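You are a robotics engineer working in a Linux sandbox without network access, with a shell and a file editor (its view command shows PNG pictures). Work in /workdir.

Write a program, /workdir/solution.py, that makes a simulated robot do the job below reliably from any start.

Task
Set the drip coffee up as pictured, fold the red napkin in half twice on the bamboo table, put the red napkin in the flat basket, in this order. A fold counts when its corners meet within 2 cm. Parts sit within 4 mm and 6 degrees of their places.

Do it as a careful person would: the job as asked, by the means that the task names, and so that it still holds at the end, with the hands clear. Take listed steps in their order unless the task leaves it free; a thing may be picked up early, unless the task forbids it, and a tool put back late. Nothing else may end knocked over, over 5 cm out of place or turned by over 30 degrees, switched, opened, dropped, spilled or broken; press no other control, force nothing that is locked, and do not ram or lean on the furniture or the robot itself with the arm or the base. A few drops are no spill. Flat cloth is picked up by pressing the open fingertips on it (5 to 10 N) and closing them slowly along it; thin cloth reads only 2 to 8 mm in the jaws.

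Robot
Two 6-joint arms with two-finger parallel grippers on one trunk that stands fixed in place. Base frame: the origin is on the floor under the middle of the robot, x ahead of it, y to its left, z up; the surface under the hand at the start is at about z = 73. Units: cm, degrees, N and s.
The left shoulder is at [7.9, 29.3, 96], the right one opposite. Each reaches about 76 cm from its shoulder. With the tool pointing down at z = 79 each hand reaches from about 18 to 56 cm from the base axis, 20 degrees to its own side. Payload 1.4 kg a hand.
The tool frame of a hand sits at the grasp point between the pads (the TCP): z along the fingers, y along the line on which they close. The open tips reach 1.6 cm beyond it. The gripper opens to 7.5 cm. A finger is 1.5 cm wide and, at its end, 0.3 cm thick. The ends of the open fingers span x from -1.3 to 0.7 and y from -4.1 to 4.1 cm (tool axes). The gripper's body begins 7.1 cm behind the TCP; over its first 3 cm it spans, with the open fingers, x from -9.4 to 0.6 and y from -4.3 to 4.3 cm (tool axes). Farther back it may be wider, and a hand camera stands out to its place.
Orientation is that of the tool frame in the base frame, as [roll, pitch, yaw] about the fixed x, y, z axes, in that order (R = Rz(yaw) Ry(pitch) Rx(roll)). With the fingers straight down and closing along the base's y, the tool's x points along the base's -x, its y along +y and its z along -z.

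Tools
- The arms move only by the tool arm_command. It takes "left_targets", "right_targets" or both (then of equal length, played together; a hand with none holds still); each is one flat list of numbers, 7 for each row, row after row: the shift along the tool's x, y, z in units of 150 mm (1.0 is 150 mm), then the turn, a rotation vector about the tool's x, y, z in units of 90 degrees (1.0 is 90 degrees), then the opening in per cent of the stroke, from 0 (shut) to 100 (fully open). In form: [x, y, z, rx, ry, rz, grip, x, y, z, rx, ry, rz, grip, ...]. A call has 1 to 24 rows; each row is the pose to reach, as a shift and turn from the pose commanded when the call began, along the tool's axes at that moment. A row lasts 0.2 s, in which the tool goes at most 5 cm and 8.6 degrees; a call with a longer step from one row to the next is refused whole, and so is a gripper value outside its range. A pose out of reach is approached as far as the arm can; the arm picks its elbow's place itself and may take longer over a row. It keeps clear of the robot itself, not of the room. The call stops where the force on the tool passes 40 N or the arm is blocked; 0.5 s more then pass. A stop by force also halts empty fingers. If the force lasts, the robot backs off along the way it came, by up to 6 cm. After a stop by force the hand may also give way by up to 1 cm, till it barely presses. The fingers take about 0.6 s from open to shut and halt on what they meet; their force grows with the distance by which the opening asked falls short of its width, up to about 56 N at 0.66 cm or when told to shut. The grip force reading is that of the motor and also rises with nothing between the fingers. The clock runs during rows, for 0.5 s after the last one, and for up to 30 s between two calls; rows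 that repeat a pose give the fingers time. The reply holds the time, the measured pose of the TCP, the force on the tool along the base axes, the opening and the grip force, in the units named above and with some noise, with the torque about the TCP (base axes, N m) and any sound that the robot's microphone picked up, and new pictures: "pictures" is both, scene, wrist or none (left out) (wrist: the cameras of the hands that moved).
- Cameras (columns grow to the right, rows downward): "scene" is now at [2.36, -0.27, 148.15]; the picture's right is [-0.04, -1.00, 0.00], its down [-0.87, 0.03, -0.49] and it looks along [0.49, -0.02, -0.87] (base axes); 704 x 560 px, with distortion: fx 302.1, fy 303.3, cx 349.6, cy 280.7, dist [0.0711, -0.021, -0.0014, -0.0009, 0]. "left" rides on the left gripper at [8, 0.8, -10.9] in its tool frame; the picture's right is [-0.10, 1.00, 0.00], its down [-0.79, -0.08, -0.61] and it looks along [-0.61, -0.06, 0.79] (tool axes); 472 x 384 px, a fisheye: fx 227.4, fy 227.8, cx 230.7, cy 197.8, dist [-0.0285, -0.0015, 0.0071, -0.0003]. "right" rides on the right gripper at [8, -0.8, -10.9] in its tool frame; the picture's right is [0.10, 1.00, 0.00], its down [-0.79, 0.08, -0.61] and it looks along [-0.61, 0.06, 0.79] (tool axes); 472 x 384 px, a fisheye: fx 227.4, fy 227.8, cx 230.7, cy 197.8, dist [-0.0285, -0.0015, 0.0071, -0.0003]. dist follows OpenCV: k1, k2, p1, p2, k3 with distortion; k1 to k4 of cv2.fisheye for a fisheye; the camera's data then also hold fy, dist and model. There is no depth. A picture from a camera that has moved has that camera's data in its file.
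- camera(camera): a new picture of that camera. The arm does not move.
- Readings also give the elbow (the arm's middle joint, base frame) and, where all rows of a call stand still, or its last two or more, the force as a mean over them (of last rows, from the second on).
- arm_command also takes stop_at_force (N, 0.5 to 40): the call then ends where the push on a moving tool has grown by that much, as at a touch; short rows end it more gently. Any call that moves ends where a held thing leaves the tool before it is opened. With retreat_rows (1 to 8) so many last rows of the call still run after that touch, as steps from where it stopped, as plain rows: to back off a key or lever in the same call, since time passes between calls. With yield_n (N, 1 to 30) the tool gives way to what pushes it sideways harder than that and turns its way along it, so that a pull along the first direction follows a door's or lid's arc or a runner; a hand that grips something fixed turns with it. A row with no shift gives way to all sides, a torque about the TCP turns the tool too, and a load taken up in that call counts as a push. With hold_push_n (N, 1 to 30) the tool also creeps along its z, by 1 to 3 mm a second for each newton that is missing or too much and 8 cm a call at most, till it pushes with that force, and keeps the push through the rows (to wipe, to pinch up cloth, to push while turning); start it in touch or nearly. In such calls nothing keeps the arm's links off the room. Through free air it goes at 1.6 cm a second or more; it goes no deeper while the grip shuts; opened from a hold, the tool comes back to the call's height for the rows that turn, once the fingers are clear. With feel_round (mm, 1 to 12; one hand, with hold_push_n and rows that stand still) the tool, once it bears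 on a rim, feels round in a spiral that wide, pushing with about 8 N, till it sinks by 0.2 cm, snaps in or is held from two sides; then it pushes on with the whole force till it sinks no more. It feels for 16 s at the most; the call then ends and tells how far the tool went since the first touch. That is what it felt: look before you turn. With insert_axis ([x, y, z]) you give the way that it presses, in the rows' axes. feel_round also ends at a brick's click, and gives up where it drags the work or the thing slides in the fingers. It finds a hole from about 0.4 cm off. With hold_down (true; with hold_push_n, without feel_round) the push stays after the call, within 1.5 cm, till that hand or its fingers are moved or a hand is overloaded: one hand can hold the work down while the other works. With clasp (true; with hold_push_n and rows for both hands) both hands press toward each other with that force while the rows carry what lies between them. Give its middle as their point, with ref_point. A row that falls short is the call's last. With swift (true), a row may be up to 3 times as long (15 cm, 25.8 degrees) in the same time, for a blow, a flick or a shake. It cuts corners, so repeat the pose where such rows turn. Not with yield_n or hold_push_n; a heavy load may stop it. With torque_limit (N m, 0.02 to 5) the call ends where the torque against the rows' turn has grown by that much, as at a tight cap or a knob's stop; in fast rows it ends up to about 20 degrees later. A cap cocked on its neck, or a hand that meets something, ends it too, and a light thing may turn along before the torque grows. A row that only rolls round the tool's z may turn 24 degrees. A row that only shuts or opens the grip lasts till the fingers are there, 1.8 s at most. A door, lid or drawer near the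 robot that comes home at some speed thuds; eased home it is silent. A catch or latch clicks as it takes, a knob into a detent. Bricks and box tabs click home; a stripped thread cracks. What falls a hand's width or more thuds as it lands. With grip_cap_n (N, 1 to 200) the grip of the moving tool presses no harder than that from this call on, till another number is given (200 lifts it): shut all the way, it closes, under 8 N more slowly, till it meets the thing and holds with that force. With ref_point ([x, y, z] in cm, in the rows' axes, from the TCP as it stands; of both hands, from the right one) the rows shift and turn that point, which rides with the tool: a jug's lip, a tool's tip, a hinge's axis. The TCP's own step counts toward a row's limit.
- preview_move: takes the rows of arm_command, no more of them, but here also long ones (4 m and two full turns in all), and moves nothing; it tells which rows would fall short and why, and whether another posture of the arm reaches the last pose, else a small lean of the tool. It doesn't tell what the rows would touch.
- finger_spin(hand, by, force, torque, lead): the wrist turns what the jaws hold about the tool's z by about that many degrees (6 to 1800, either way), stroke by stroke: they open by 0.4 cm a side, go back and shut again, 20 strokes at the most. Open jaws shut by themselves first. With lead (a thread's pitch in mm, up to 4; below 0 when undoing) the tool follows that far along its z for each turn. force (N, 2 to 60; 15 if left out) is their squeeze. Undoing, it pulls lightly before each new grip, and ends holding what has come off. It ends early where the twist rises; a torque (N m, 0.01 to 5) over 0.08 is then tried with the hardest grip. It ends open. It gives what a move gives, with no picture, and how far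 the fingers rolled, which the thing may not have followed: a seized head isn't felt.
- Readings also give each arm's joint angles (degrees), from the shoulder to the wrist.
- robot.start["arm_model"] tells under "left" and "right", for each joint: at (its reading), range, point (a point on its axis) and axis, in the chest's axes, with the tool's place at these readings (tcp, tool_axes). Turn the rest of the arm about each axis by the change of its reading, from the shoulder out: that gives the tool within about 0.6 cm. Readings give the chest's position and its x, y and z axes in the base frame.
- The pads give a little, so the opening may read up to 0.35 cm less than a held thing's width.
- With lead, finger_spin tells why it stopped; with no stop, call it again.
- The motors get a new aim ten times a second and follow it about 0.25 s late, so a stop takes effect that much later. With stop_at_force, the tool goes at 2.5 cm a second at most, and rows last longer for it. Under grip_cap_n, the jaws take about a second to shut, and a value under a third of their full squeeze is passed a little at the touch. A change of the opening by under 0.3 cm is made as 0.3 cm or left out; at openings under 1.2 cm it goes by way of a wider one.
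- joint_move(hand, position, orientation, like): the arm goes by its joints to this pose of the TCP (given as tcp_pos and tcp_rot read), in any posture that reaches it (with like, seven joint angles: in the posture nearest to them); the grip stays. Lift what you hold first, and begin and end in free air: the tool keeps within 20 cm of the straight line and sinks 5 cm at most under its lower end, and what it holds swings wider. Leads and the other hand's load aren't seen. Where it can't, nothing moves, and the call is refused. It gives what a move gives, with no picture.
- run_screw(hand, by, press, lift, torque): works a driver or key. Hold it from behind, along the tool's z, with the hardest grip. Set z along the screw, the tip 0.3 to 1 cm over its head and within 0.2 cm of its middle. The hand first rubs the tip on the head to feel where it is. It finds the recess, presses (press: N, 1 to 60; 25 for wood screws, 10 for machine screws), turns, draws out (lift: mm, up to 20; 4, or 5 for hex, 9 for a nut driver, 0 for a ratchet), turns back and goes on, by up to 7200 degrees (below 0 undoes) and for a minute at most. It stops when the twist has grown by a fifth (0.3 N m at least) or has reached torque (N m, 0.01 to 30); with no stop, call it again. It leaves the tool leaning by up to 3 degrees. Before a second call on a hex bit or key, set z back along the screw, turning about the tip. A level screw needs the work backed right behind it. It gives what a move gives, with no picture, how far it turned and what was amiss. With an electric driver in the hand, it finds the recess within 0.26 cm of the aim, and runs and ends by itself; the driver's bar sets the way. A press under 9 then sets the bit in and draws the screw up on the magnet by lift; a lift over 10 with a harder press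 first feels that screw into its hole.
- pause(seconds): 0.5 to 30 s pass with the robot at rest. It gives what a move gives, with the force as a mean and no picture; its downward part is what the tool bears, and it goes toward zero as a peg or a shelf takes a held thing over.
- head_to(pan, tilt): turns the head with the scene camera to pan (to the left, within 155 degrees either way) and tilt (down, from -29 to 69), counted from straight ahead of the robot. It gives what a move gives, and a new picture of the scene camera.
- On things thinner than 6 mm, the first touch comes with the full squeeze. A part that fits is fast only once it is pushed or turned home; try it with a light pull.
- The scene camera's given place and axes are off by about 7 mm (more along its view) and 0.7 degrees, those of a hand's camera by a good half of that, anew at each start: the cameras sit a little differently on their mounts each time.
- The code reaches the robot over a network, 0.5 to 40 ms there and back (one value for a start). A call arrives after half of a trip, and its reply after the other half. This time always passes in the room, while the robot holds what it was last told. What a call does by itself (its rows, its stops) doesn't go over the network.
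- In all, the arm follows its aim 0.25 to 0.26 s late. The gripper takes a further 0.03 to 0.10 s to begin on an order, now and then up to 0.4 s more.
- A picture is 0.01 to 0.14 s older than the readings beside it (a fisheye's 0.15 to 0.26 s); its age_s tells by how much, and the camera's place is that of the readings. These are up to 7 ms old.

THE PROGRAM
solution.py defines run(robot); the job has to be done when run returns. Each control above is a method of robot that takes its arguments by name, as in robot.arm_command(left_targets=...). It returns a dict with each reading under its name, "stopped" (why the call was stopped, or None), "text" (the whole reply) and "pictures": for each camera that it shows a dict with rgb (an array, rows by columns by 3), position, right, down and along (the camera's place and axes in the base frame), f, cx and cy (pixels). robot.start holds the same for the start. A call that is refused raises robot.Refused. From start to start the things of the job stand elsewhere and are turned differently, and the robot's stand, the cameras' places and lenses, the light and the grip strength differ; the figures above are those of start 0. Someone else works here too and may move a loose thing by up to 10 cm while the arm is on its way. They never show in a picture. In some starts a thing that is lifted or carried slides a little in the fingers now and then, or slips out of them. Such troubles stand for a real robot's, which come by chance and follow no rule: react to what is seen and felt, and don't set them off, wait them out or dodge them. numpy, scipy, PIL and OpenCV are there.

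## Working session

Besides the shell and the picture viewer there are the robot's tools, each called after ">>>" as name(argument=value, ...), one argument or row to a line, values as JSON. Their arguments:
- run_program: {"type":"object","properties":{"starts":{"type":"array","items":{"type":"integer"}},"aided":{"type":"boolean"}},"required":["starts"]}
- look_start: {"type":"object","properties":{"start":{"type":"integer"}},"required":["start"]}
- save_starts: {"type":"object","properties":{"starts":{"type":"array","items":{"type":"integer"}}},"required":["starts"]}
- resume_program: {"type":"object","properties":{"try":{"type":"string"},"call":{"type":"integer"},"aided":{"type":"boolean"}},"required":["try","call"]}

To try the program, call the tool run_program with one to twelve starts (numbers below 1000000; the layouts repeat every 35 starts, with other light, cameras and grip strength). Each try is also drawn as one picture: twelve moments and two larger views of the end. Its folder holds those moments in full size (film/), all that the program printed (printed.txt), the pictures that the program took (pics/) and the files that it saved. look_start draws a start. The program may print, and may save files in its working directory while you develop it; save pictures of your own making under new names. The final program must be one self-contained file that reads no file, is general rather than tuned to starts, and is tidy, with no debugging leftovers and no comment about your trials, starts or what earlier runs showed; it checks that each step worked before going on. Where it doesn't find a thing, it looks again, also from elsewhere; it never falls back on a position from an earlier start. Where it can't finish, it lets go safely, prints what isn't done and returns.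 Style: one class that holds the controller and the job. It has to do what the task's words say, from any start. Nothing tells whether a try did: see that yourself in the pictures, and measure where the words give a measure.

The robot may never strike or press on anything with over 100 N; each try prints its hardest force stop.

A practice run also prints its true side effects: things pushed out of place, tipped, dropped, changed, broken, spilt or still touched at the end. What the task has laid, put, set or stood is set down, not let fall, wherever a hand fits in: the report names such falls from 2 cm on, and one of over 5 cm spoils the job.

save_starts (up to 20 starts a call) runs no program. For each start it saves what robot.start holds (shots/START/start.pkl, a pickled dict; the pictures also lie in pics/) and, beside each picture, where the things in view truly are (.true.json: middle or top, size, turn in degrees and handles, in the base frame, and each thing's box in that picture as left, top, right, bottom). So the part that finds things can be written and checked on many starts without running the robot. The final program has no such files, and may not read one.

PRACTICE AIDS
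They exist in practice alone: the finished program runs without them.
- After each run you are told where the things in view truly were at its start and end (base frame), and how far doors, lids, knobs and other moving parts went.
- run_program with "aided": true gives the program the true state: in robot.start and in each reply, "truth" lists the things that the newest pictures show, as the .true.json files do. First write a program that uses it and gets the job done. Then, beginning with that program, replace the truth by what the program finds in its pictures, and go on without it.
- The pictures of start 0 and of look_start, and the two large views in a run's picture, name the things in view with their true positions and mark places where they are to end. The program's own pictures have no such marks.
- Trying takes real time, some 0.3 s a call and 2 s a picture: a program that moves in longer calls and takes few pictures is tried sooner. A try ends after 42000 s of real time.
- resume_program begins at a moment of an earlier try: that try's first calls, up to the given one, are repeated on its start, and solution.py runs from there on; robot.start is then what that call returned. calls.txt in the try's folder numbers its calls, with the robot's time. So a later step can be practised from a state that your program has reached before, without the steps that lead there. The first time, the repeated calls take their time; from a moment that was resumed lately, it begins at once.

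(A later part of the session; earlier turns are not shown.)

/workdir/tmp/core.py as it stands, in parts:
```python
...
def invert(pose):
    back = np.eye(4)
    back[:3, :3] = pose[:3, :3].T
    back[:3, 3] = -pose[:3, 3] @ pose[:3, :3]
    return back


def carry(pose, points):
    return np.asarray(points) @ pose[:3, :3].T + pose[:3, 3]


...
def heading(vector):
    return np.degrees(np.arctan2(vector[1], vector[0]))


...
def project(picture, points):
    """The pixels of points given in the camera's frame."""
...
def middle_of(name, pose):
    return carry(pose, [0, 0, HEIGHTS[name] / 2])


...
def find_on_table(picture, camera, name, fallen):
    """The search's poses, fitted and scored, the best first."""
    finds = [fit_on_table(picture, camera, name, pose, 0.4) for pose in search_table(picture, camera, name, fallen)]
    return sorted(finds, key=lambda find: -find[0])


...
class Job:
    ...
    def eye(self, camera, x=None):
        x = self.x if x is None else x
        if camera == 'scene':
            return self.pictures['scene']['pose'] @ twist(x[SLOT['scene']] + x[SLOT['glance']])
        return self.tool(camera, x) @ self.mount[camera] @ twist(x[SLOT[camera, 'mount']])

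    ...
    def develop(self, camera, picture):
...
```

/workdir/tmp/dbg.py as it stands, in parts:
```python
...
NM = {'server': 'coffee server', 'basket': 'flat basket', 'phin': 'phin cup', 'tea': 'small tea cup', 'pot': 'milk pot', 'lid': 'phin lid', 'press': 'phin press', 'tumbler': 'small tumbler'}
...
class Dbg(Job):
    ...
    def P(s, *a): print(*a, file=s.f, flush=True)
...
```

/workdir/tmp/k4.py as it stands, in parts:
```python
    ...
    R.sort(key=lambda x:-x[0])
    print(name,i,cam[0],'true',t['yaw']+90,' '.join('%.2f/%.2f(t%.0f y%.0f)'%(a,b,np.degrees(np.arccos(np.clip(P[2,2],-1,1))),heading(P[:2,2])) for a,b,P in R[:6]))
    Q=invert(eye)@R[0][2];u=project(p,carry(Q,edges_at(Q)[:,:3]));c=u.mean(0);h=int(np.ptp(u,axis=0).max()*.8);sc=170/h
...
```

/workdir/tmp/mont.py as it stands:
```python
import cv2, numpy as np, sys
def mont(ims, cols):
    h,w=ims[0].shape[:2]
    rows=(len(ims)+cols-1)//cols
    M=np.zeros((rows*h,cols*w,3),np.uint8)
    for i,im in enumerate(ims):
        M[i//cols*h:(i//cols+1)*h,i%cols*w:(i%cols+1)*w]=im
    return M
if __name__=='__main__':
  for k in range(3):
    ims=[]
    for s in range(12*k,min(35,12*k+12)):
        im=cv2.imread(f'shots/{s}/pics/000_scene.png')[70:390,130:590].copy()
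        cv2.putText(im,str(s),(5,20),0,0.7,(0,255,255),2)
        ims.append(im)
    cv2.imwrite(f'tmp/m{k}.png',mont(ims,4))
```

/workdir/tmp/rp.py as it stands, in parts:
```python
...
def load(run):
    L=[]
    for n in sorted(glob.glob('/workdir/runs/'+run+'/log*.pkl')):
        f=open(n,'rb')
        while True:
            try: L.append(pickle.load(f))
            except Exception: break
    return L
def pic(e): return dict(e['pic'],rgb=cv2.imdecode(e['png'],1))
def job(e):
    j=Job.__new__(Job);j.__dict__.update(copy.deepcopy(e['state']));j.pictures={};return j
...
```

```bash
cd /workdir; for d in runs/054_*; do echo "== $d"; grep -E '^(@|>>|Trace|[A-Za-z]*Error|  File)' $d/out.txt | cut -c1-190; done
```

```text
== runs/054_start1295
@ TOPPLED phin t32
@ FOUND phin obs 4 true [29.0, 1.7, 76.1] tilt 0 top -111.0 | belief [29.59  1.26 76.05] tilt 0 top -8
@ DONE phin t40 true [29.0, 1.7, 76.1] tilt 0 top -111.0 | belief [29.59  1.26 76.05] tilt 0 top -8
@ TOPPLED tumbler t61
@ FOUND tumbler obs 12 true [43.6, 3.5, 75.6] tilt 87 top 40.0 | belief [43.73  3.54 75.47] tilt 88 top 43
@ RIGHTED tumbler obs 24 true [42.5, 3.3, 77.0] tilt 1 top 13.0 | belief [42.36  3.51 76.92] tilt 1 top -56
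@ DONE tumbler t120 true [42.5, 3.3, 77.0] tilt 1 top 13.0 | belief [42.36  3.51 76.92] tilt 1 top -56
== runs/054_start1296
@ TOPPLED tumbler t32
@ FOUND tumbler obs 8 true [37.6, -11.5, 75.6] tilt 87 top 9.0 | belief [ 37.19 -11.32  75.68] tilt 88 top -163
>> there is no room to stand the tumbler up
@ FOUND tumbler obs 9 true [37.6, -11.5, 75.6] tilt 87 top 9.0 | belief [ 37.19 -11.34  75.7 ] tilt 88 top -163
>> there is no room to stand the tumbler up
@ FOUND tumbler obs 10 true [37.6, -11.5, 75.6] tilt 87 top 9.0 | belief [ 37.19 -11.35  75.72] tilt 88 top -163
@ RIGHTED tumbler obs 20 true [38.5, -9.8, 76.9] tilt 0 top -11.0 | belief [ 38.01 -10.06  76.91] tilt 1 top 54
@ DONE tumbler t100 true [38.5, -9.8, 76.9] tilt 0 top -11.0 | belief [ 38.01 -10.06  76.91] tilt 1 top 54
@ TOPPLED tea t128
>> not found: tea
>> not found: tea
Traceback (most recent call last):
  File "solution.py", line 2138, in run
  File "solution.py", line 2182, in main
  File "solution.py", line 2054, in attempt
  File "solution.py", line 1244, in survey
  File "solution.py", line 2173, in note
>> yboardInterrupt('cap')
== runs/054_start1297
@ TOPPLED phin t31
>> not found: phin
>> not found: phin
>> not found: phin
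Traceback (most recent call last):
  File "solution.py", line 2138, in run
  File "solution.py", line 2182, in main
  File "solution.py", line 2054, in attempt
  File "solution.py", line 1244, in survey
  File "solution.py", line 2173, in note
>> yboardInterrupt('cap')
== runs/054_start1298
@ TOPPLED tumbler t31
@ FOUND tumbler obs 8 true [49.2, -6.1, 75.6] tilt 87 top -66.0 | belief [48.73 -6.5  75.66] tilt 88 top -75
@ RIGHTED tumbler obs 19 true [35.2, -33.2, 75.6] tilt 87 top -77.0 | belief [ 35.06 -33.72  75.76] tilt 87 top -91
>> the arm did not get to where it was sent
@ FOUND tumbler obs 20 true [35.2, -33.2, 75.6] tilt 87 top -77.0 | belief [ 35.03 -33.67  75.6 ] tilt 87 top -91
@ RIGHTED tumbler obs 31 true [35.2, -39.1, 76.9] tilt 0 top -11.0 | belief [ 34.56 -39.58  76.9 ] tilt 0 top -148
@ DONE tumbler t137 true [35.2, -39.1, 76.9] tilt 0 top -11.0 | belief [ 34.56 -39.58  76.9 ] tilt 0 top -148
@ TOPPLED phin t159
@ FOUND phin obs 35 true [39.0, -6.4, 76.2] tilt 6 top -3.0 | belief [38.81 -7.18 76.05] tilt 0 top -64
@ DONE phin t165 true [39.0, -6.4, 76.2] tilt 6 top -3.0 | belief [38.81 -7.18 76.05] tilt 0 top -64
== runs/054_start1299
@ TOPPLED phin t32
@ FOUND phin obs 5 true [37.9, -10.4, 76.1] tilt 0 top -9.0 | belief [ 37.44 -11.04  76.05] tilt 0 top 150
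@ DONE phin t38 true [37.9, -10.4, 76.1] tilt 0 top -9.0 | belief [ 37.44 -11.04  76.05] tilt 0 top 150
@ TOPPLED tumbler t58
@ FOUND tumbler obs 13 true [48.7, 1.4, 75.6] tilt 87 top -72.0 | belief [47.98  0.61 75.58] tilt 88 top -73
>> the tumbler slipped out of the fingers
@ FOUND tumbler obs 21 true [48.0, 0.7, 75.6] tilt 87 top -73.0 | belief [47.22 -0.13 75.53] tilt 88 top -74
@ RIGHTED tumbler obs 31 true [45.3, 0.9, 76.9] tilt 0 top -17.0 | belief [44.35  0.15 76.89] tilt 1 top 128
@ DONE tumbler t183 true [45.3, 0.9, 76.9] tilt 0 top -17.0 | belief [44.35  0.15 76.89] tilt 1 top 128
== runs/054_start1301
@ TOPPLED phin t27
@ FOUND phin obs 4 true [33.2, -25.8, 77.3] tilt 43 top -106.0 | belief [ 33.49 -25.19  76.05] tilt 0 top 147
@ DONE phin t37 true [33.2, -25.8, 77.3] tilt 43 top -106.0 | belief [ 33.49 -25.19  76.05] tilt 0 top 147
@ TOPPLED pot t61
@ FOUND pot obs 8 true [35.6, -33.4, 75.1] tilt 89 top 11.0 | belief [ 35.49 -32.97  75.3 ] tilt 0 top 36
@ DONE pot t65 true [35.6, -33.4, 75.1] tilt 89 top 11.0 | belief [ 35.49 -32.97  75.3 ] tilt 0 top 36
== runs/054_start1303
>> topple phin the phin has been moved
>> topple tumbler the arm did not get to where it was sent
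== runs/054_start1305
@ TOPPLED phin t32
@ FOUND phin obs 4 true [34.1, -13.7, 76.1] tilt 0 top 68.0 | belief [ 34.18 -13.16  76.05] tilt 0 top 20
@ DONE phin t40 true [34.1, -13.7, 76.1] tilt 0 top 68.0 | belief [ 34.18 -13.16  76.05] tilt 0 top 20
>> topple pot no topple plan
== runs/054_start1308
@ TOPPLED tumbler t31
@ FOUND tumbler obs 8 true [42.3, 10.4, 75.6] tilt 87 top -33.0 | belief [42.75 10.37 75.64] tilt 88 top 148
@ RIGHTED tumbler obs 18 true [42.4, 11.5, 77.0] tilt 2 top 48.0 | belief [42.71 10.76 76.91] tilt 1 top -100
@ DONE tumbler t91 true [42.4, 11.5, 77.0] tilt 2 top 48.0 | belief [42.71 10.76 76.91] tilt 1 top -100
@ TOPPLED tea t118
@ FOUND tea obs 26 true [46.4, -11.4, 75.1] tilt 72 top 121.0 | belief [ 44.09 -11.72  75.1 ] tilt 0 top 153
@ DONE tea t146 true [46.4, -11.4, 75.1] tilt 72 top 121.0 | belief [ 44.09 -11.72  75.1 ] tilt 0 top 153
== runs/054_start1309
@ TOPPLED phin t32
@ FOUND phin obs 4 true [36.1, -9.3, 76.1] tilt 0 top -16.0 | belief [35.86 -9.93 76.05] tilt 0 top -159
@ DONE phin t39 true [36.1, -9.3, 76.1] tilt 0 top -16.0 | belief [35.86 -9.93 76.05] tilt 0 top -159
@ TOPPLED pot t60
@ FOUND pot obs 14 true [35.1, -21.3, 75.1] tilt 89 top 105.0 | belief [ 34.14 -21.44  75.04] tilt 88 top 99
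@ RIGHTED pot obs 24 true [35.1, -23.3, 75.3] tilt 0 top 153.0 | belief [ 34.13 -22.86  75.41] tilt 3 top -103
@ DONE pot t126 true [35.1, -23.3, 75.3] tilt 0 top 153.0 | belief [ 34.13 -22.86  75.41] tilt 3 top -103
== runs/054_start1310
@ TOPPLED tumbler t29
@ FOUND tumbler obs 7 true [45.7, 7.3, 75.6] tilt 87 top 42.0 | belief [46.72  7.18 75.29] tilt 88 top 42
>> the arm did not get to where it was sent
>> the arm did not get to where it was sent
>> the arm did not get to where it was sent
>> the arm did not get to where it was sent
@ DONE tumbler t90 true [45.1, 7.4, 95.4] tilt 80 top 34.0 | belief [45.77  6.81 95.39] tilt 79 top 37
== runs/054_start1314
@ TOPPLED tumbler t32
@ FOUND tumbler obs 8 true [44.6, 1.4, 75.6] tilt 87 top -56.0 | belief [44.7   1.17 75.52] tilt 88 top -72
@ RIGHTED tumbler obs 18 true [40.6, -3.2, 76.9] tilt 0 top 19.0 | belief [40.09 -3.52 76.92] tilt 1 top 127
@ DONE tumbler t99 true [40.6, -3.2, 76.9] tilt 0 top 19.0 | belief [40.09 -3.52 76.92] tilt 1 top 127
@ TOPPLED phin t122
@ FOUND phin obs 22 true [35.4, -6.7, 76.1] tilt 0 top 62.0 | belief [34.87 -7.03 76.05] tilt 0 top -100
@ DONE phin t128 true [35.4, -6.7, 76.1] tilt 0 top 62.0 | belief [34.87 -7.03 76.05] tilt 0 top -100
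```

```bash
cd /workdir; for k in 1310 1298; do grep -v '^  obs' runs/054_start$k/out.txt | grep -B4 -A1 '^>>' | cut -c1-230 | head -24; done; grep -B12 'slipped' runs/054_start1299/out.txt | cut -c1-200;  grep -A12 'TOPPLED tea' runs/054_start1308/out.txt | cut -c1-200; grep -A22 'TOPPLED tea' runs/054_start1296/out.txt | cut -c1-200; cat runs/054_start1303/out.txt | cut -c1-220; cat tmp/f80.py
```

```text
#26 t70 w215 right>grasp>nudge l 3 [48.07  8.25 76.36] lag [-0.1   0.15 -0.34] F [0.2, -0.1, -1.1] gap 7.5 0.1 
#27 t71 w219 right>grasp>fingers l 4 [48.05  8.22 76.41] lag [-0.11  0.12 -0.3 ] F [1.0, 0.7, -0.7] gap 6.01 0.0 
#28 t72 w226 right>grasp>fingers l 3 [48.05  8.23 76.41] lag [-0.1   0.13 -0.3 ] F [1.1, -1.0, -0.2] gap 5.27 30.3 
#29 t77 w246 right>travel l 49 [46.25  9.12 88.71] lag [0. 0. 0.] F [0.8, 0.3, -1.3] gap 5.27 30.7 row 12 (row 12: joint 6 at its end (1 is at the shoulder); short by 0.2 cm and 4.0 degrees
>> the arm did not get to where it was sent
#30 t78 w253 release l 5 [45.99  9.22 90.71] lag [-0.22  0.06 -0.18] F [-0.5, 0.4, -0.8] gap 5.27 31.0 
#31 t80 w259 release>stand>travel l 1 [45.39  9.41 93.03] lag [-0.16 -0.06  0.29] F [0.4, -0.1, -1.6] gap 5.27 31.5 
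#33 t81 w265 release>stand>travel l 46 [45.09  9.49 92.43] lag [0. 0. 0.] F [0.6, -0.8, -1.1] gap 5.27 30.5 row 2 (row 2: joint 6 at its end (1 is at the shoulder); short by 0.3 cm and 4.0 degrees)
>> the arm did not get to where it was sent
#34 t83 w271 release l 5 [46.37  8.9  94.97] lag [0.07 0.   0.31] F [0.2, 0.4, -0.5] gap 5.27 31.0 
#35 t84 w275 release>stand>travel l 1 [46.39  8.82 95.05] lag [ 0.02 -0.07  0.07] F [-0.5, -0.3, -2.0] gap 5.27 31.0 
#37 t86 w281 release>stand>travel l 40 [46.18  8.81 94.37] lag [0. 0. 0.] F [-1.6, 1.0, -2.5] gap 5.27 30.2 row 2 (row 2: joint 6 at its end (1 is at the shoulder); short by 0.1 cm and 4.0 degrees)
>> the arm did not get to where it was sent
#38 t87 w287 release l 5 [47.67  8.08 97.14] lag [-0.03  0.03  0.4 ] F [-0.1, 0.9, -2.0] gap 5.27 30.7 
#39 t88 w291 release>stand>travel l 1 [47.66  8.1  97.17] lag [-0.01  0.04  0.01] F [2.6, -2.0, -0.3] gap 5.27 31.0 
#41 t90 w299 release>stand>travel l 40 [47.45  8.19 96.37] lag [0. 0. 0.] F [1.0, -0.2, -1.1] gap 5.27 30.7 row 2 (row 2: joint 6 at its end (1 is at the shoulder); short by 0.2 cm and 4.0 degrees)
>> the arm did not get to where it was sent
@ DONE tumbler t90 true [45.1, 7.4, 95.4] tilt 80 top 34.0 | belief [45.77  6.81 95.39] tilt 79 top 37
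#36 t88 w272 right>let_go>fingers r 4 [ 35.42 -35.64  76.12] lag [0.   0.09 0.06] F [0.0, -0.5, 0.5] gap 6.76 0.0 
#37 t91 w279 right>let_go>withdraw r 8 [ 35.25 -34.6   80.52] lag [-0.17  0.04 -0.19] F [0.0, -0.3, 0.2] gap 6.76 0.0 
@ RIGHTED tumbler obs 19 true [35.2, -33.2, 75.6] tilt 87 top -77.0 | belief [ 35.06 -33.72  75.76] tilt 87 top -91
#38 t95 w289 right>grasp>travel r 39 [ 33.96 -34.41  85.44] lag [0. 0. 0.] F [0.1, 0.2, 0.0] gap 7.49 0.1 row 11 (row 11: joint 6 at its end (1 is at the shoulder); short by 0.4 cm and 10.0 degree
>> the arm did not get to where it was sent
#39 t97 w293 survey>park>travel r 7 [ 33.8  -34.43  99.81] lag [-0.09  0.04 -0.16] F [-1.2, -0.2, -0.7] gap 7.49 0.1 
#32 t86 w254 survey>find_fallen>travel l 17 [47.88  0.41 84.38] lag [-0.1  -0.14  0.15] F [-0.8, -0.2, -0.6] gap 7.51 0.0 
@ FOUND tumbler obs 13 true [48.7, 1.4, 75.6] tilt 87 top -72.0 | belief [47.98  0.61 75.58] tilt 88 top -73
#33 t93 w269 right>grasp>park>travel l 24 [21.96 40.76 99.73] lag [-0.03 -0.27 -0.25] F [-0.8, -0.9, 0.1] gap 7.51 0.1 
  obs14 r  phi:93 lid:92 pre:94 tum:52/52  | tumbler off [-19.04   6.58   1.16] tilt 88.0 ERR [-0.04  0.12 -0.15] ttilt 87
#35 t100 w289 right>grasp>travel r 30 [48.72 -2.41 81.85] lag [ 0.07 -0.27  0.42] F [0.2, 0.2, 0.0] gap 7.51 0.2 
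  obs15 r  phi:94 lid:89 pre:92 tum:50/60  | tumbler off [-19.01   6.6    1.16] tilt 88.0 ERR [-0.02  0.13 -0.15] ttilt 87
#36 t102 w296 right>grasp r 9 [48.84 -2.   76.71] lag [0.16 0.03 0.27] F [0.4, -0.3, 0.7] gap 7.51 0.1 
  obs16 r  phi:84 lid:85 pre:86 tum!37/42/42/50  | tumbler off [-19.01   6.6    1.17] tilt 88.0 ERR [-0.02  0.13 -0.15] ttilt 87
#37 t104 w300 right>grasp>nudge r 3 [48.64 -2.09 76.05] lag [ 0.06 -0.12  0.21] F [0.9, 0.1, 0.3] gap 7.51 0.1 
#38 t105 w305 right>grasp>fingers r 4 [48.61 -2.09 75.86] lag [ 0.04 -0.11  0.03] F [-0.6, -1.4, 0.5] gap 6.0 0.0 
#39 t107 w309 right>grasp>fingers r 3 [48.62 -2.12 75.73] lag [ 0.04 -0.15 -0.1 ] F [1.3, 0.1, 0.6] gap 5.28 35.2 
#40 t109 w317 right>travel r 26 [48.47 -2.24 81.35] lag [0. 0. 0.] F [-3.9, -0.8, 0.7] gap 0.0 5.5 stopped in row 5 (right hand): the held thing left the tool; the commanded pose is now the
>> the tumbler slipped out of the fingers
@ TOPPLED tea t118
#47 t123 w399 survey>park>travel r 22 [ 22.03 -40.89 100.06] lag [0.02 0.06 0.07] F [0.2, 0.6, -0.1] gap 7.52 0.1 
  obs22 s  ser:97 phi:77 lid:100 tea:50/52 pre:86 pot:58/58 tum!25/26/28 bas:89  | tumbler off [-15.15  12.85  -1.18] tilt 1.2 ERR [ 0.33  0.36 -0.13] ttilt 2
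#49 t126 w408 survey>park>travel l 5 [19.5  45.81 99.91] lag [ 0.01 -0.19 -0.07] F [0.2, -0.8, -0.8] gap 6.84 0.0 
#50 t128 w411 survey>park>travel r 6 [ 19.48 -45.88 100.09] lag [-0.02  0.11  0.07] F [0.2, -0.1, 0.2] gap 7.52 0.1 
  obs23 s  ser:99 phi:78 lid:100 tea!45/47/50/50 pre:94 pot:62 tum!27/28/37/37 bas:95  | tumbler off [-15.15  12.84  -1.18] tilt 1.2 ERR [ 0.33  0.35 -0.13] ttilt 2
#52 t132 w418 survey>park>travel l 5 [18.02 48.84 99.95] lag [ 0.02 -0.18 -0.04] F [-1.0, 0.4, -1.3] gap 6.84 0.0 
  obs24 s  ser:95 phi:77 lid:100 tea:52/54 pre:84 pot:54/54 tum!28/31/28 bas:95  | tumbler off [-15.16  12.84  -1.18] tilt 1.2 ERR [ 0.32  0.35 -0.13] ttilt 2
  obs25 r  tum!20/25  | tumbler off [ 12.23 -20.66   1.31] tilt 87.9 ERR [ 31.13 -34.98  -1.41] ttilt 2
#55 t142 w440 survey>find_fallen>travel r 32 [ 72.48 -24.69  84.27] lag [ 0.08 -0.06  0.53] F [-0.5, -0.4, 0.0] gap 7.52 0.2 
  obs26 r  ser:94 tum!30/32/30  | tumbler off [ 12.24 -20.66   1.31] tilt 87.9 ERR [ 31.13 -34.98  -1.41] ttilt 2
#56 t146 w449 survey>find_fallen>travel r 15 [ 72.54 -24.56  84.05] lag [-0.    0.    0.36] F [-0.4, 0.6, 0.1] gap 7.52 0.0 
@ FOUND tea obs 26 true [46.4, -11.4, 75.1] tilt 72 top 121.0 | belief [ 44.09 -11.72  75.1 ] tilt 0 top 153
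@ TOPPLED tea t128
#53 t132 w388 survey>park>travel r 19 [ 22.19 -40.96 100.  ] lag [ 0.17 -0.01  0.01] F [0.3, 0.7, 0.2] gap 7.46 0.1 
  obs25 s  ser:96 phi:77 lid:86 tea!39/35/41 pre:80 pot:68 tum:53/53 bas:80  | tumbler off [-22.61   6.57  -1.17] tilt 1.0 ERR [-0.03 -0.04 -0.02] ttilt 0
#55 t136 w396 survey>park>travel l 5 [19.38 45.88 99.91] lag [-0.11 -0.1  -0.07] F [-0.7, -0.9, -0.7] gap 6.84 0.1 
#56 t137 w399 survey>park>travel r 6 [ 19.42 -45.95 100.1 ] lag [-0.07  0.04  0.08] F [1.4, -0.3, 0.9] gap 7.46 0.0 
  obs26 s  ser:95 phi:80 lid:87 tea!39/41/39 pre:80 pot:68 tum:48/53 bas:79  | tumbler off [-22.61   6.58  -1.16] tilt 1.0 ERR [-0.03 -0.04 -0.01] ttilt 0
  obs27 s  ser:96 phi:79 lid:84 tea!39/41/43 pre:82 pot:65 tum:53/55 bas:85  | tumbler off [-22.61   6.58  -1.16] tilt 1.0 ERR [-0.03 -0.03 -0.01] ttilt 0
  obs28 r  phi:75 lid:88 tea!0/9 pre:88 pot:65 tum!31/33/29 bas:86  | tumbler off [-22.63   6.52  -1.16] tilt 1.1 ERR [-0.05 -0.09 -0.01] ttilt 0
#59 t145 w419 survey>travel r 14 [ 28.35 -34.97  96.89] lag [ 0.01 -0.06  0.22] F [0.4, -0.1, -0.2] gap 7.46 0.0 
  obs29 r  phi:71 tea!26/28 pre:80 pot:63 tum!21/23 bas:61  | tumbler off [-22.64   6.78  -1.19] tilt 0.1 ERR [-0.12  0.1  -0.04] ttilt 0
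#60 t149 w426 survey>travel r 12 [ 28.03 -17.94  96.3 ] lag [0.08 0.   0.23] F [0.2, 0.6, 0.1] gap 7.46 0.0 
  obs30 r  ser:99 phi:82 lid:87 pre:82 tum:52/62  | tumbler off [-22.58   6.68  -1.18] tilt 0.1 ERR [-0.05  0.01 -0.03] ttilt 0
#61 t153 w434 survey>travel r 13 [27.97 -0.09 96.14] lag [ 0.07 -0.1   0.13] F [-0.6, -0.9, -0.3] gap 7.46 0.0 
  obs31 r  ser:98 phi:83 lid:98 tea!40/35/37 pre:82 pot:80 tum:43/44 bas:71  | tumbler off [-22.58   6.66  -1.18] tilt 0.1 ERR [-0.06 -0.02 -0.03] ttilt 0
#62 t157 w443 survey>travel r 19 [ 42.18 -34.91  96.12] lag [-0.02  0.11  0.11] F [-0.3, 0.1, -0.7] gap 7.46 0.0 
  obs32 r  ser:100 phi:71 lid:100 tea!18/18 pre:80 pot:70 tum:54/54 bas:76  | tumbler off [-22.58   6.65  -1.18] tilt 0.1 ERR [-0.06 -0.02 -0.03] ttilt 0
#63 t161 w450 survey>travel r 12 [ 42.03 -18.33  96.26] lag [ 0.04 -0.14  0.31] F [-1.2, 0.1, 0.3] gap 7.46 0.0 
  obs33 r  ser:100  | tumbler off [-22.58   6.65  -1.18] tilt 0.1 ERR [-0.06 -0.02 -0.03] ttilt 0
#64 t165 w458 survey>travel r 16 [44.29  2.02 93.32] lag [-0.04 -0.04  0.17] F [0.3, -0.6, -0.5] gap 7.46 0.1 
>> not found: tea
#65 t167 w461 survey>park>travel l 5 [22.1  41.2  99.93] lag [ 0.13  0.14 -0.09] F [0.9, 1.7, 0.9] gap 6.84 0.0 
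#66 t172 w470 survey>park>travel r 22 [ 22.04 -40.83 100.01] lag [-0.    0.13  0.02] F [0.1, 1.0, -0.6] gap 7.46 0.1 
  obs34 s  ser:94 phi:77 lid:82 tea!39/36/39 pre:82 pot:68 tum:57 bas:83  | tumbler off [-22.58   6.65  -1.18] tilt 0.1 ERR [-0.06 -0.03 -0.03] ttilt 0
#1 t4 w7 begin>find_napkin>survey>park>travel l 16 [21.86 40.81 99.87] lag [-0.18 -0.16 -0.14] F [-1.2, -0.9, 0.5] gap 7.51 0.1 
#2 t7 w12 begin>find_napkin>survey>park>travel r 13 [ 22.22 -40.94 100.05] lag [0.18 0.01 0.05] F [0.7, 0.9, 0.2] gap 7.51 0.0 
  obs0 s  
  obs1 r  ser:96 phi!7/5 lid:89 tea:90 pot:65 bas:67  | tumbler off [-12.52   7.95  -1.2 ] tilt 0.0 ERR [ 0.19  0.09 -0.04] ttilt 0
#5 t17 w40 grasp>travel r 28 [ 27.86 -18.63  82.73] lag [-0.    0.17  0.1 ] F [0.0, -0.4, -0.2] gap 7.51 0.0 
  obs2 r  ser:98 phi!2/1 tea:85 pot:73 bas:71  | tumbler off [-12.51   7.96  -1.2 ] tilt 0.0 ERR [ 0.21  0.1  -0.04] ttilt 0
#6 t20 w46 grasp>sighted r 8 [ 27.92 -18.6   88.69] lag [-0.02 -0.14 -0.14] F [-0.4, 0.2, -0.7] gap 7.51 0.2 
>> topple phin the phin has been moved
#7 t25 w56 grasp>park>travel r 22 [ 22.09 -41.05 100.02] lag [ 0.05 -0.04  0.04] F [-1.7, 1.1, -0.2] gap 7.51 0.1 
#8 t28 w61 grasp>travel l 30 [28.83 26.88 98.5 ] lag [0. 0. 0.] F [-1.8, -0.4, 0.4] gap 7.51 0.0 row 8 (row 8: joint 4 at its end (1 is at the shoulder); short by 0.9 cm and 2.0 degrees)
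>> topple tumbler the arm did not get to where it was sent
END 8 4.502120304
# f80.py run_start:idx,... : zoom on the fingertips
from seq import *
ims=[]
for k in sys.argv[2:]:
    r,ii=k.split(':');L=load(r.replace('_','_start'))
    for i in ii.split(','):
        e=[e for e in L if e['i']==int(i)][0];im=pic(e)['rgb'][...,::-1].copy();h,w=im.shape[:2]
        im=cv2.resize(im[h//2-95:h//2+85,w//2-130:w//2+130],(364,252),interpolation=cv2.INTER_CUBIC);cv2.putText(im,'%s:%d %s'%(r[4:],e['i'],e['where'][-12:]),(3,14),0,.5,(0,255,255),2);ims.append(im)
cv2.imwrite('a.png',mont(ims,int(sys.argv[1])))
```

```bash
cd /workdir/tmp; cat > k6.py <<'EOF'
from rp import *
def T(P): return 't%.0f y%.0f'%(np.degrees(np.arccos(np.clip(P[2,2],-1,1))),heading(P[:2,2]))
ims=[]
for r,name,ii in (('1296','tea',(25,28,29,31)),('1308','tea',(22,)),('1301','pot',(8,)),('1297','phin',(4,5,7,8,9,10)),('1301','phin',(4,))):
    L={e['i']:e for e in load('054_start'+r)}
    for i in ii:
        e=L[i];j=job(e);cam=e['cam'];p=j.develop(cam,pic(e));eye=j.eye(cam);t=e['state']['truth'][NM[name]]
        f=lambda F:' '.join('%.2f/%.2f(%s d%.1f)'%(a,b,T(P),norm(middle_of(name,P)[:2]-t['centre'][:2])) for a,b,P in F)
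        print(r,name,i,cam[0],t['tilt'],'UP',f(find_on_table(p,eye,name,False)[:2]),'| F',f(find_on_table(p,eye,name,True)))
        c=project(p,carry(invert(eye),t['centre']));sc=170/(9*p['f']/norm(eye[:3,3]-t['centre']))
        im=cv2.warpAffine(p['rgb'][...,::-1],np.array([[sc,0,130-sc*c[0]],[0,sc,130-sc*c[1]]]),(260,260),flags=cv2.INTER_CUBIC)
        cv2.putText(im,'%s %s %d'%(r,name,i),(5,20),0,.6,(0,255,255),2);ims.append(im)
cv2.imwrite('a.png',mont(ims,5))
EOF
python3 k6.py
```

```text
1296 tea 25 s 86 UP 0.09/0.39(t0 y92 d6.7) 0.05/0.30(t0 y121 d3.4) | F 0.75/0.53(t80 y-45 d6.9) 0.69/0.38(t80 y149 d6.6) 0.64/0.53(t180 y55 d6.4) 0.63/0.42(t80 y-135 d6.2)
1296 tea 28 r 86 UP  | F 0.66/0.17(t180 y-65 d7.6) 0.58/0.35(t80 y168 d7.7) 0.57/0.42(t80 y17 d8.4) 0.51/0.40(t80 y-59 d7.2)
1296 tea 29 r 86 UP  | F 0.66/0.47(t80 y-16 d6.8) 0.64/0.38(t80 y91 d6.1) 0.59/0.42(t80 y-122 d5.8) 0.53/0.15(t180 y-102 d5.8)
1296 tea 31 r 86 UP  | F 0.79/0.50(t180 y104 d6.5) 0.59/0.33(t80 y104 d6.5) 0.55/0.25(t80 y31 d6.9) 0.53/0.23(t80 y177 d6.4)
1308 tea 22 s 72 UP 0.23/0.48(t0 y91 d2.3) 0.06/0.26(t0 y-102 d12.7) | F 0.70/0.53(t80 y-28 d11.4) 0.59/0.57(t180 y2 d10.7) 0.53/0.42(t80 y105 d11.1) 0.52/0.33(t80 y-149 d10.4)
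1301 pot 8 s 89 UP 0.17/0.42(t0 y97 d33.8) 0.15/0.32(t0 y-116 d36.5) | F 0.92/0.56(t88 y-177 d1.3) 0.92/0.42(t88 y2 d1.2) 0.68/0.15(t88 y60 d1.6) 0.66/0.25(t180 y48 d0.9)
1297 phin 4 s 44 UP 0.13/0.08(t0 y-67 d56.7) 0.13/0.09(t0 y-102 d46.1) | F 0.52/0.20(t99 y-180 d5.3) 0.49/0.37(t99 y155 d56.5) 0.40/0.17(t180 y170 d5.3) 0.38/0.31(t99 y-180 d48.9)
1297 phin 5 s 44 UP 0.18/0.11(t0 y177 d53.9) 0.14/0.24(t0 y-106 d1.4) | F 0.53/0.26(t99 y-168 d5.7) 0.44/0.21(t99 y-179 d48.5) 0.40/0.15(t180 y-116 d5.9) 0.35/0.21(t99 y-33 d8.2)
1297 phin 7 r 44 UP 0.14/0.20(t0 y110 d1.4) 0.02/0.00(t0 y-108 d10.0) | F 0.32/0.20(t99 y-57 d55.2) 0.30/0.16(t99 y16 d53.7) 0.29/0.20(t99 y135 d54.2) 0.20/0.16(t99 y-57 d52.5)
1297 phin 8 r 44 UP 0.21/0.18(t0 y-129 d11.0) 0.15/0.11(t0 y53 d17.7) | F 0.38/0.39(t99 y-91 d0.5) 0.34/0.30(t99 y75 d0.5) 0.22/0.21(t99 y16 d9.2) 0.20/0.17(t180 y-155 d0.4)
1297 phin 9 r 44 UP 0.10/0.15(t0 y168 d24.6) 0.07/0.07(t0 y36 d46.2) | F 0.44/0.33(t99 y-0 d1.9) 0.41/0.23(t99 y-119 d1.7) 0.40/0.29(t180 y-107 d1.6) 0.32/0.30(t99 y75 d1.3)
1297 phin 10 r 44 UP 0.10/0.20(t0 y-145 d20.2) 0.09/0.23(t0 y-7 d37.2) | F 0.36/0.16(t99 y-163 d42.6) 0.35/0.26(t99 y-135 d1.7) 0.30/0.20(t99 y-104 d1.0) 0.29/0.24(t180 y158 d2.0)
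1301 phin 4 s 43 UP 0.36/0.23(t0 y-165 d0.7) 0.18/0.24(t0 y-64 d39.1) | F 0.46/0.30(t99 y-77 d5.6) 0.43/0.17(t180 y57 d4.8) 0.42/0.21(t180 y-84 d9.4) 0.41/0.26(t99 y2 d10.0)
```

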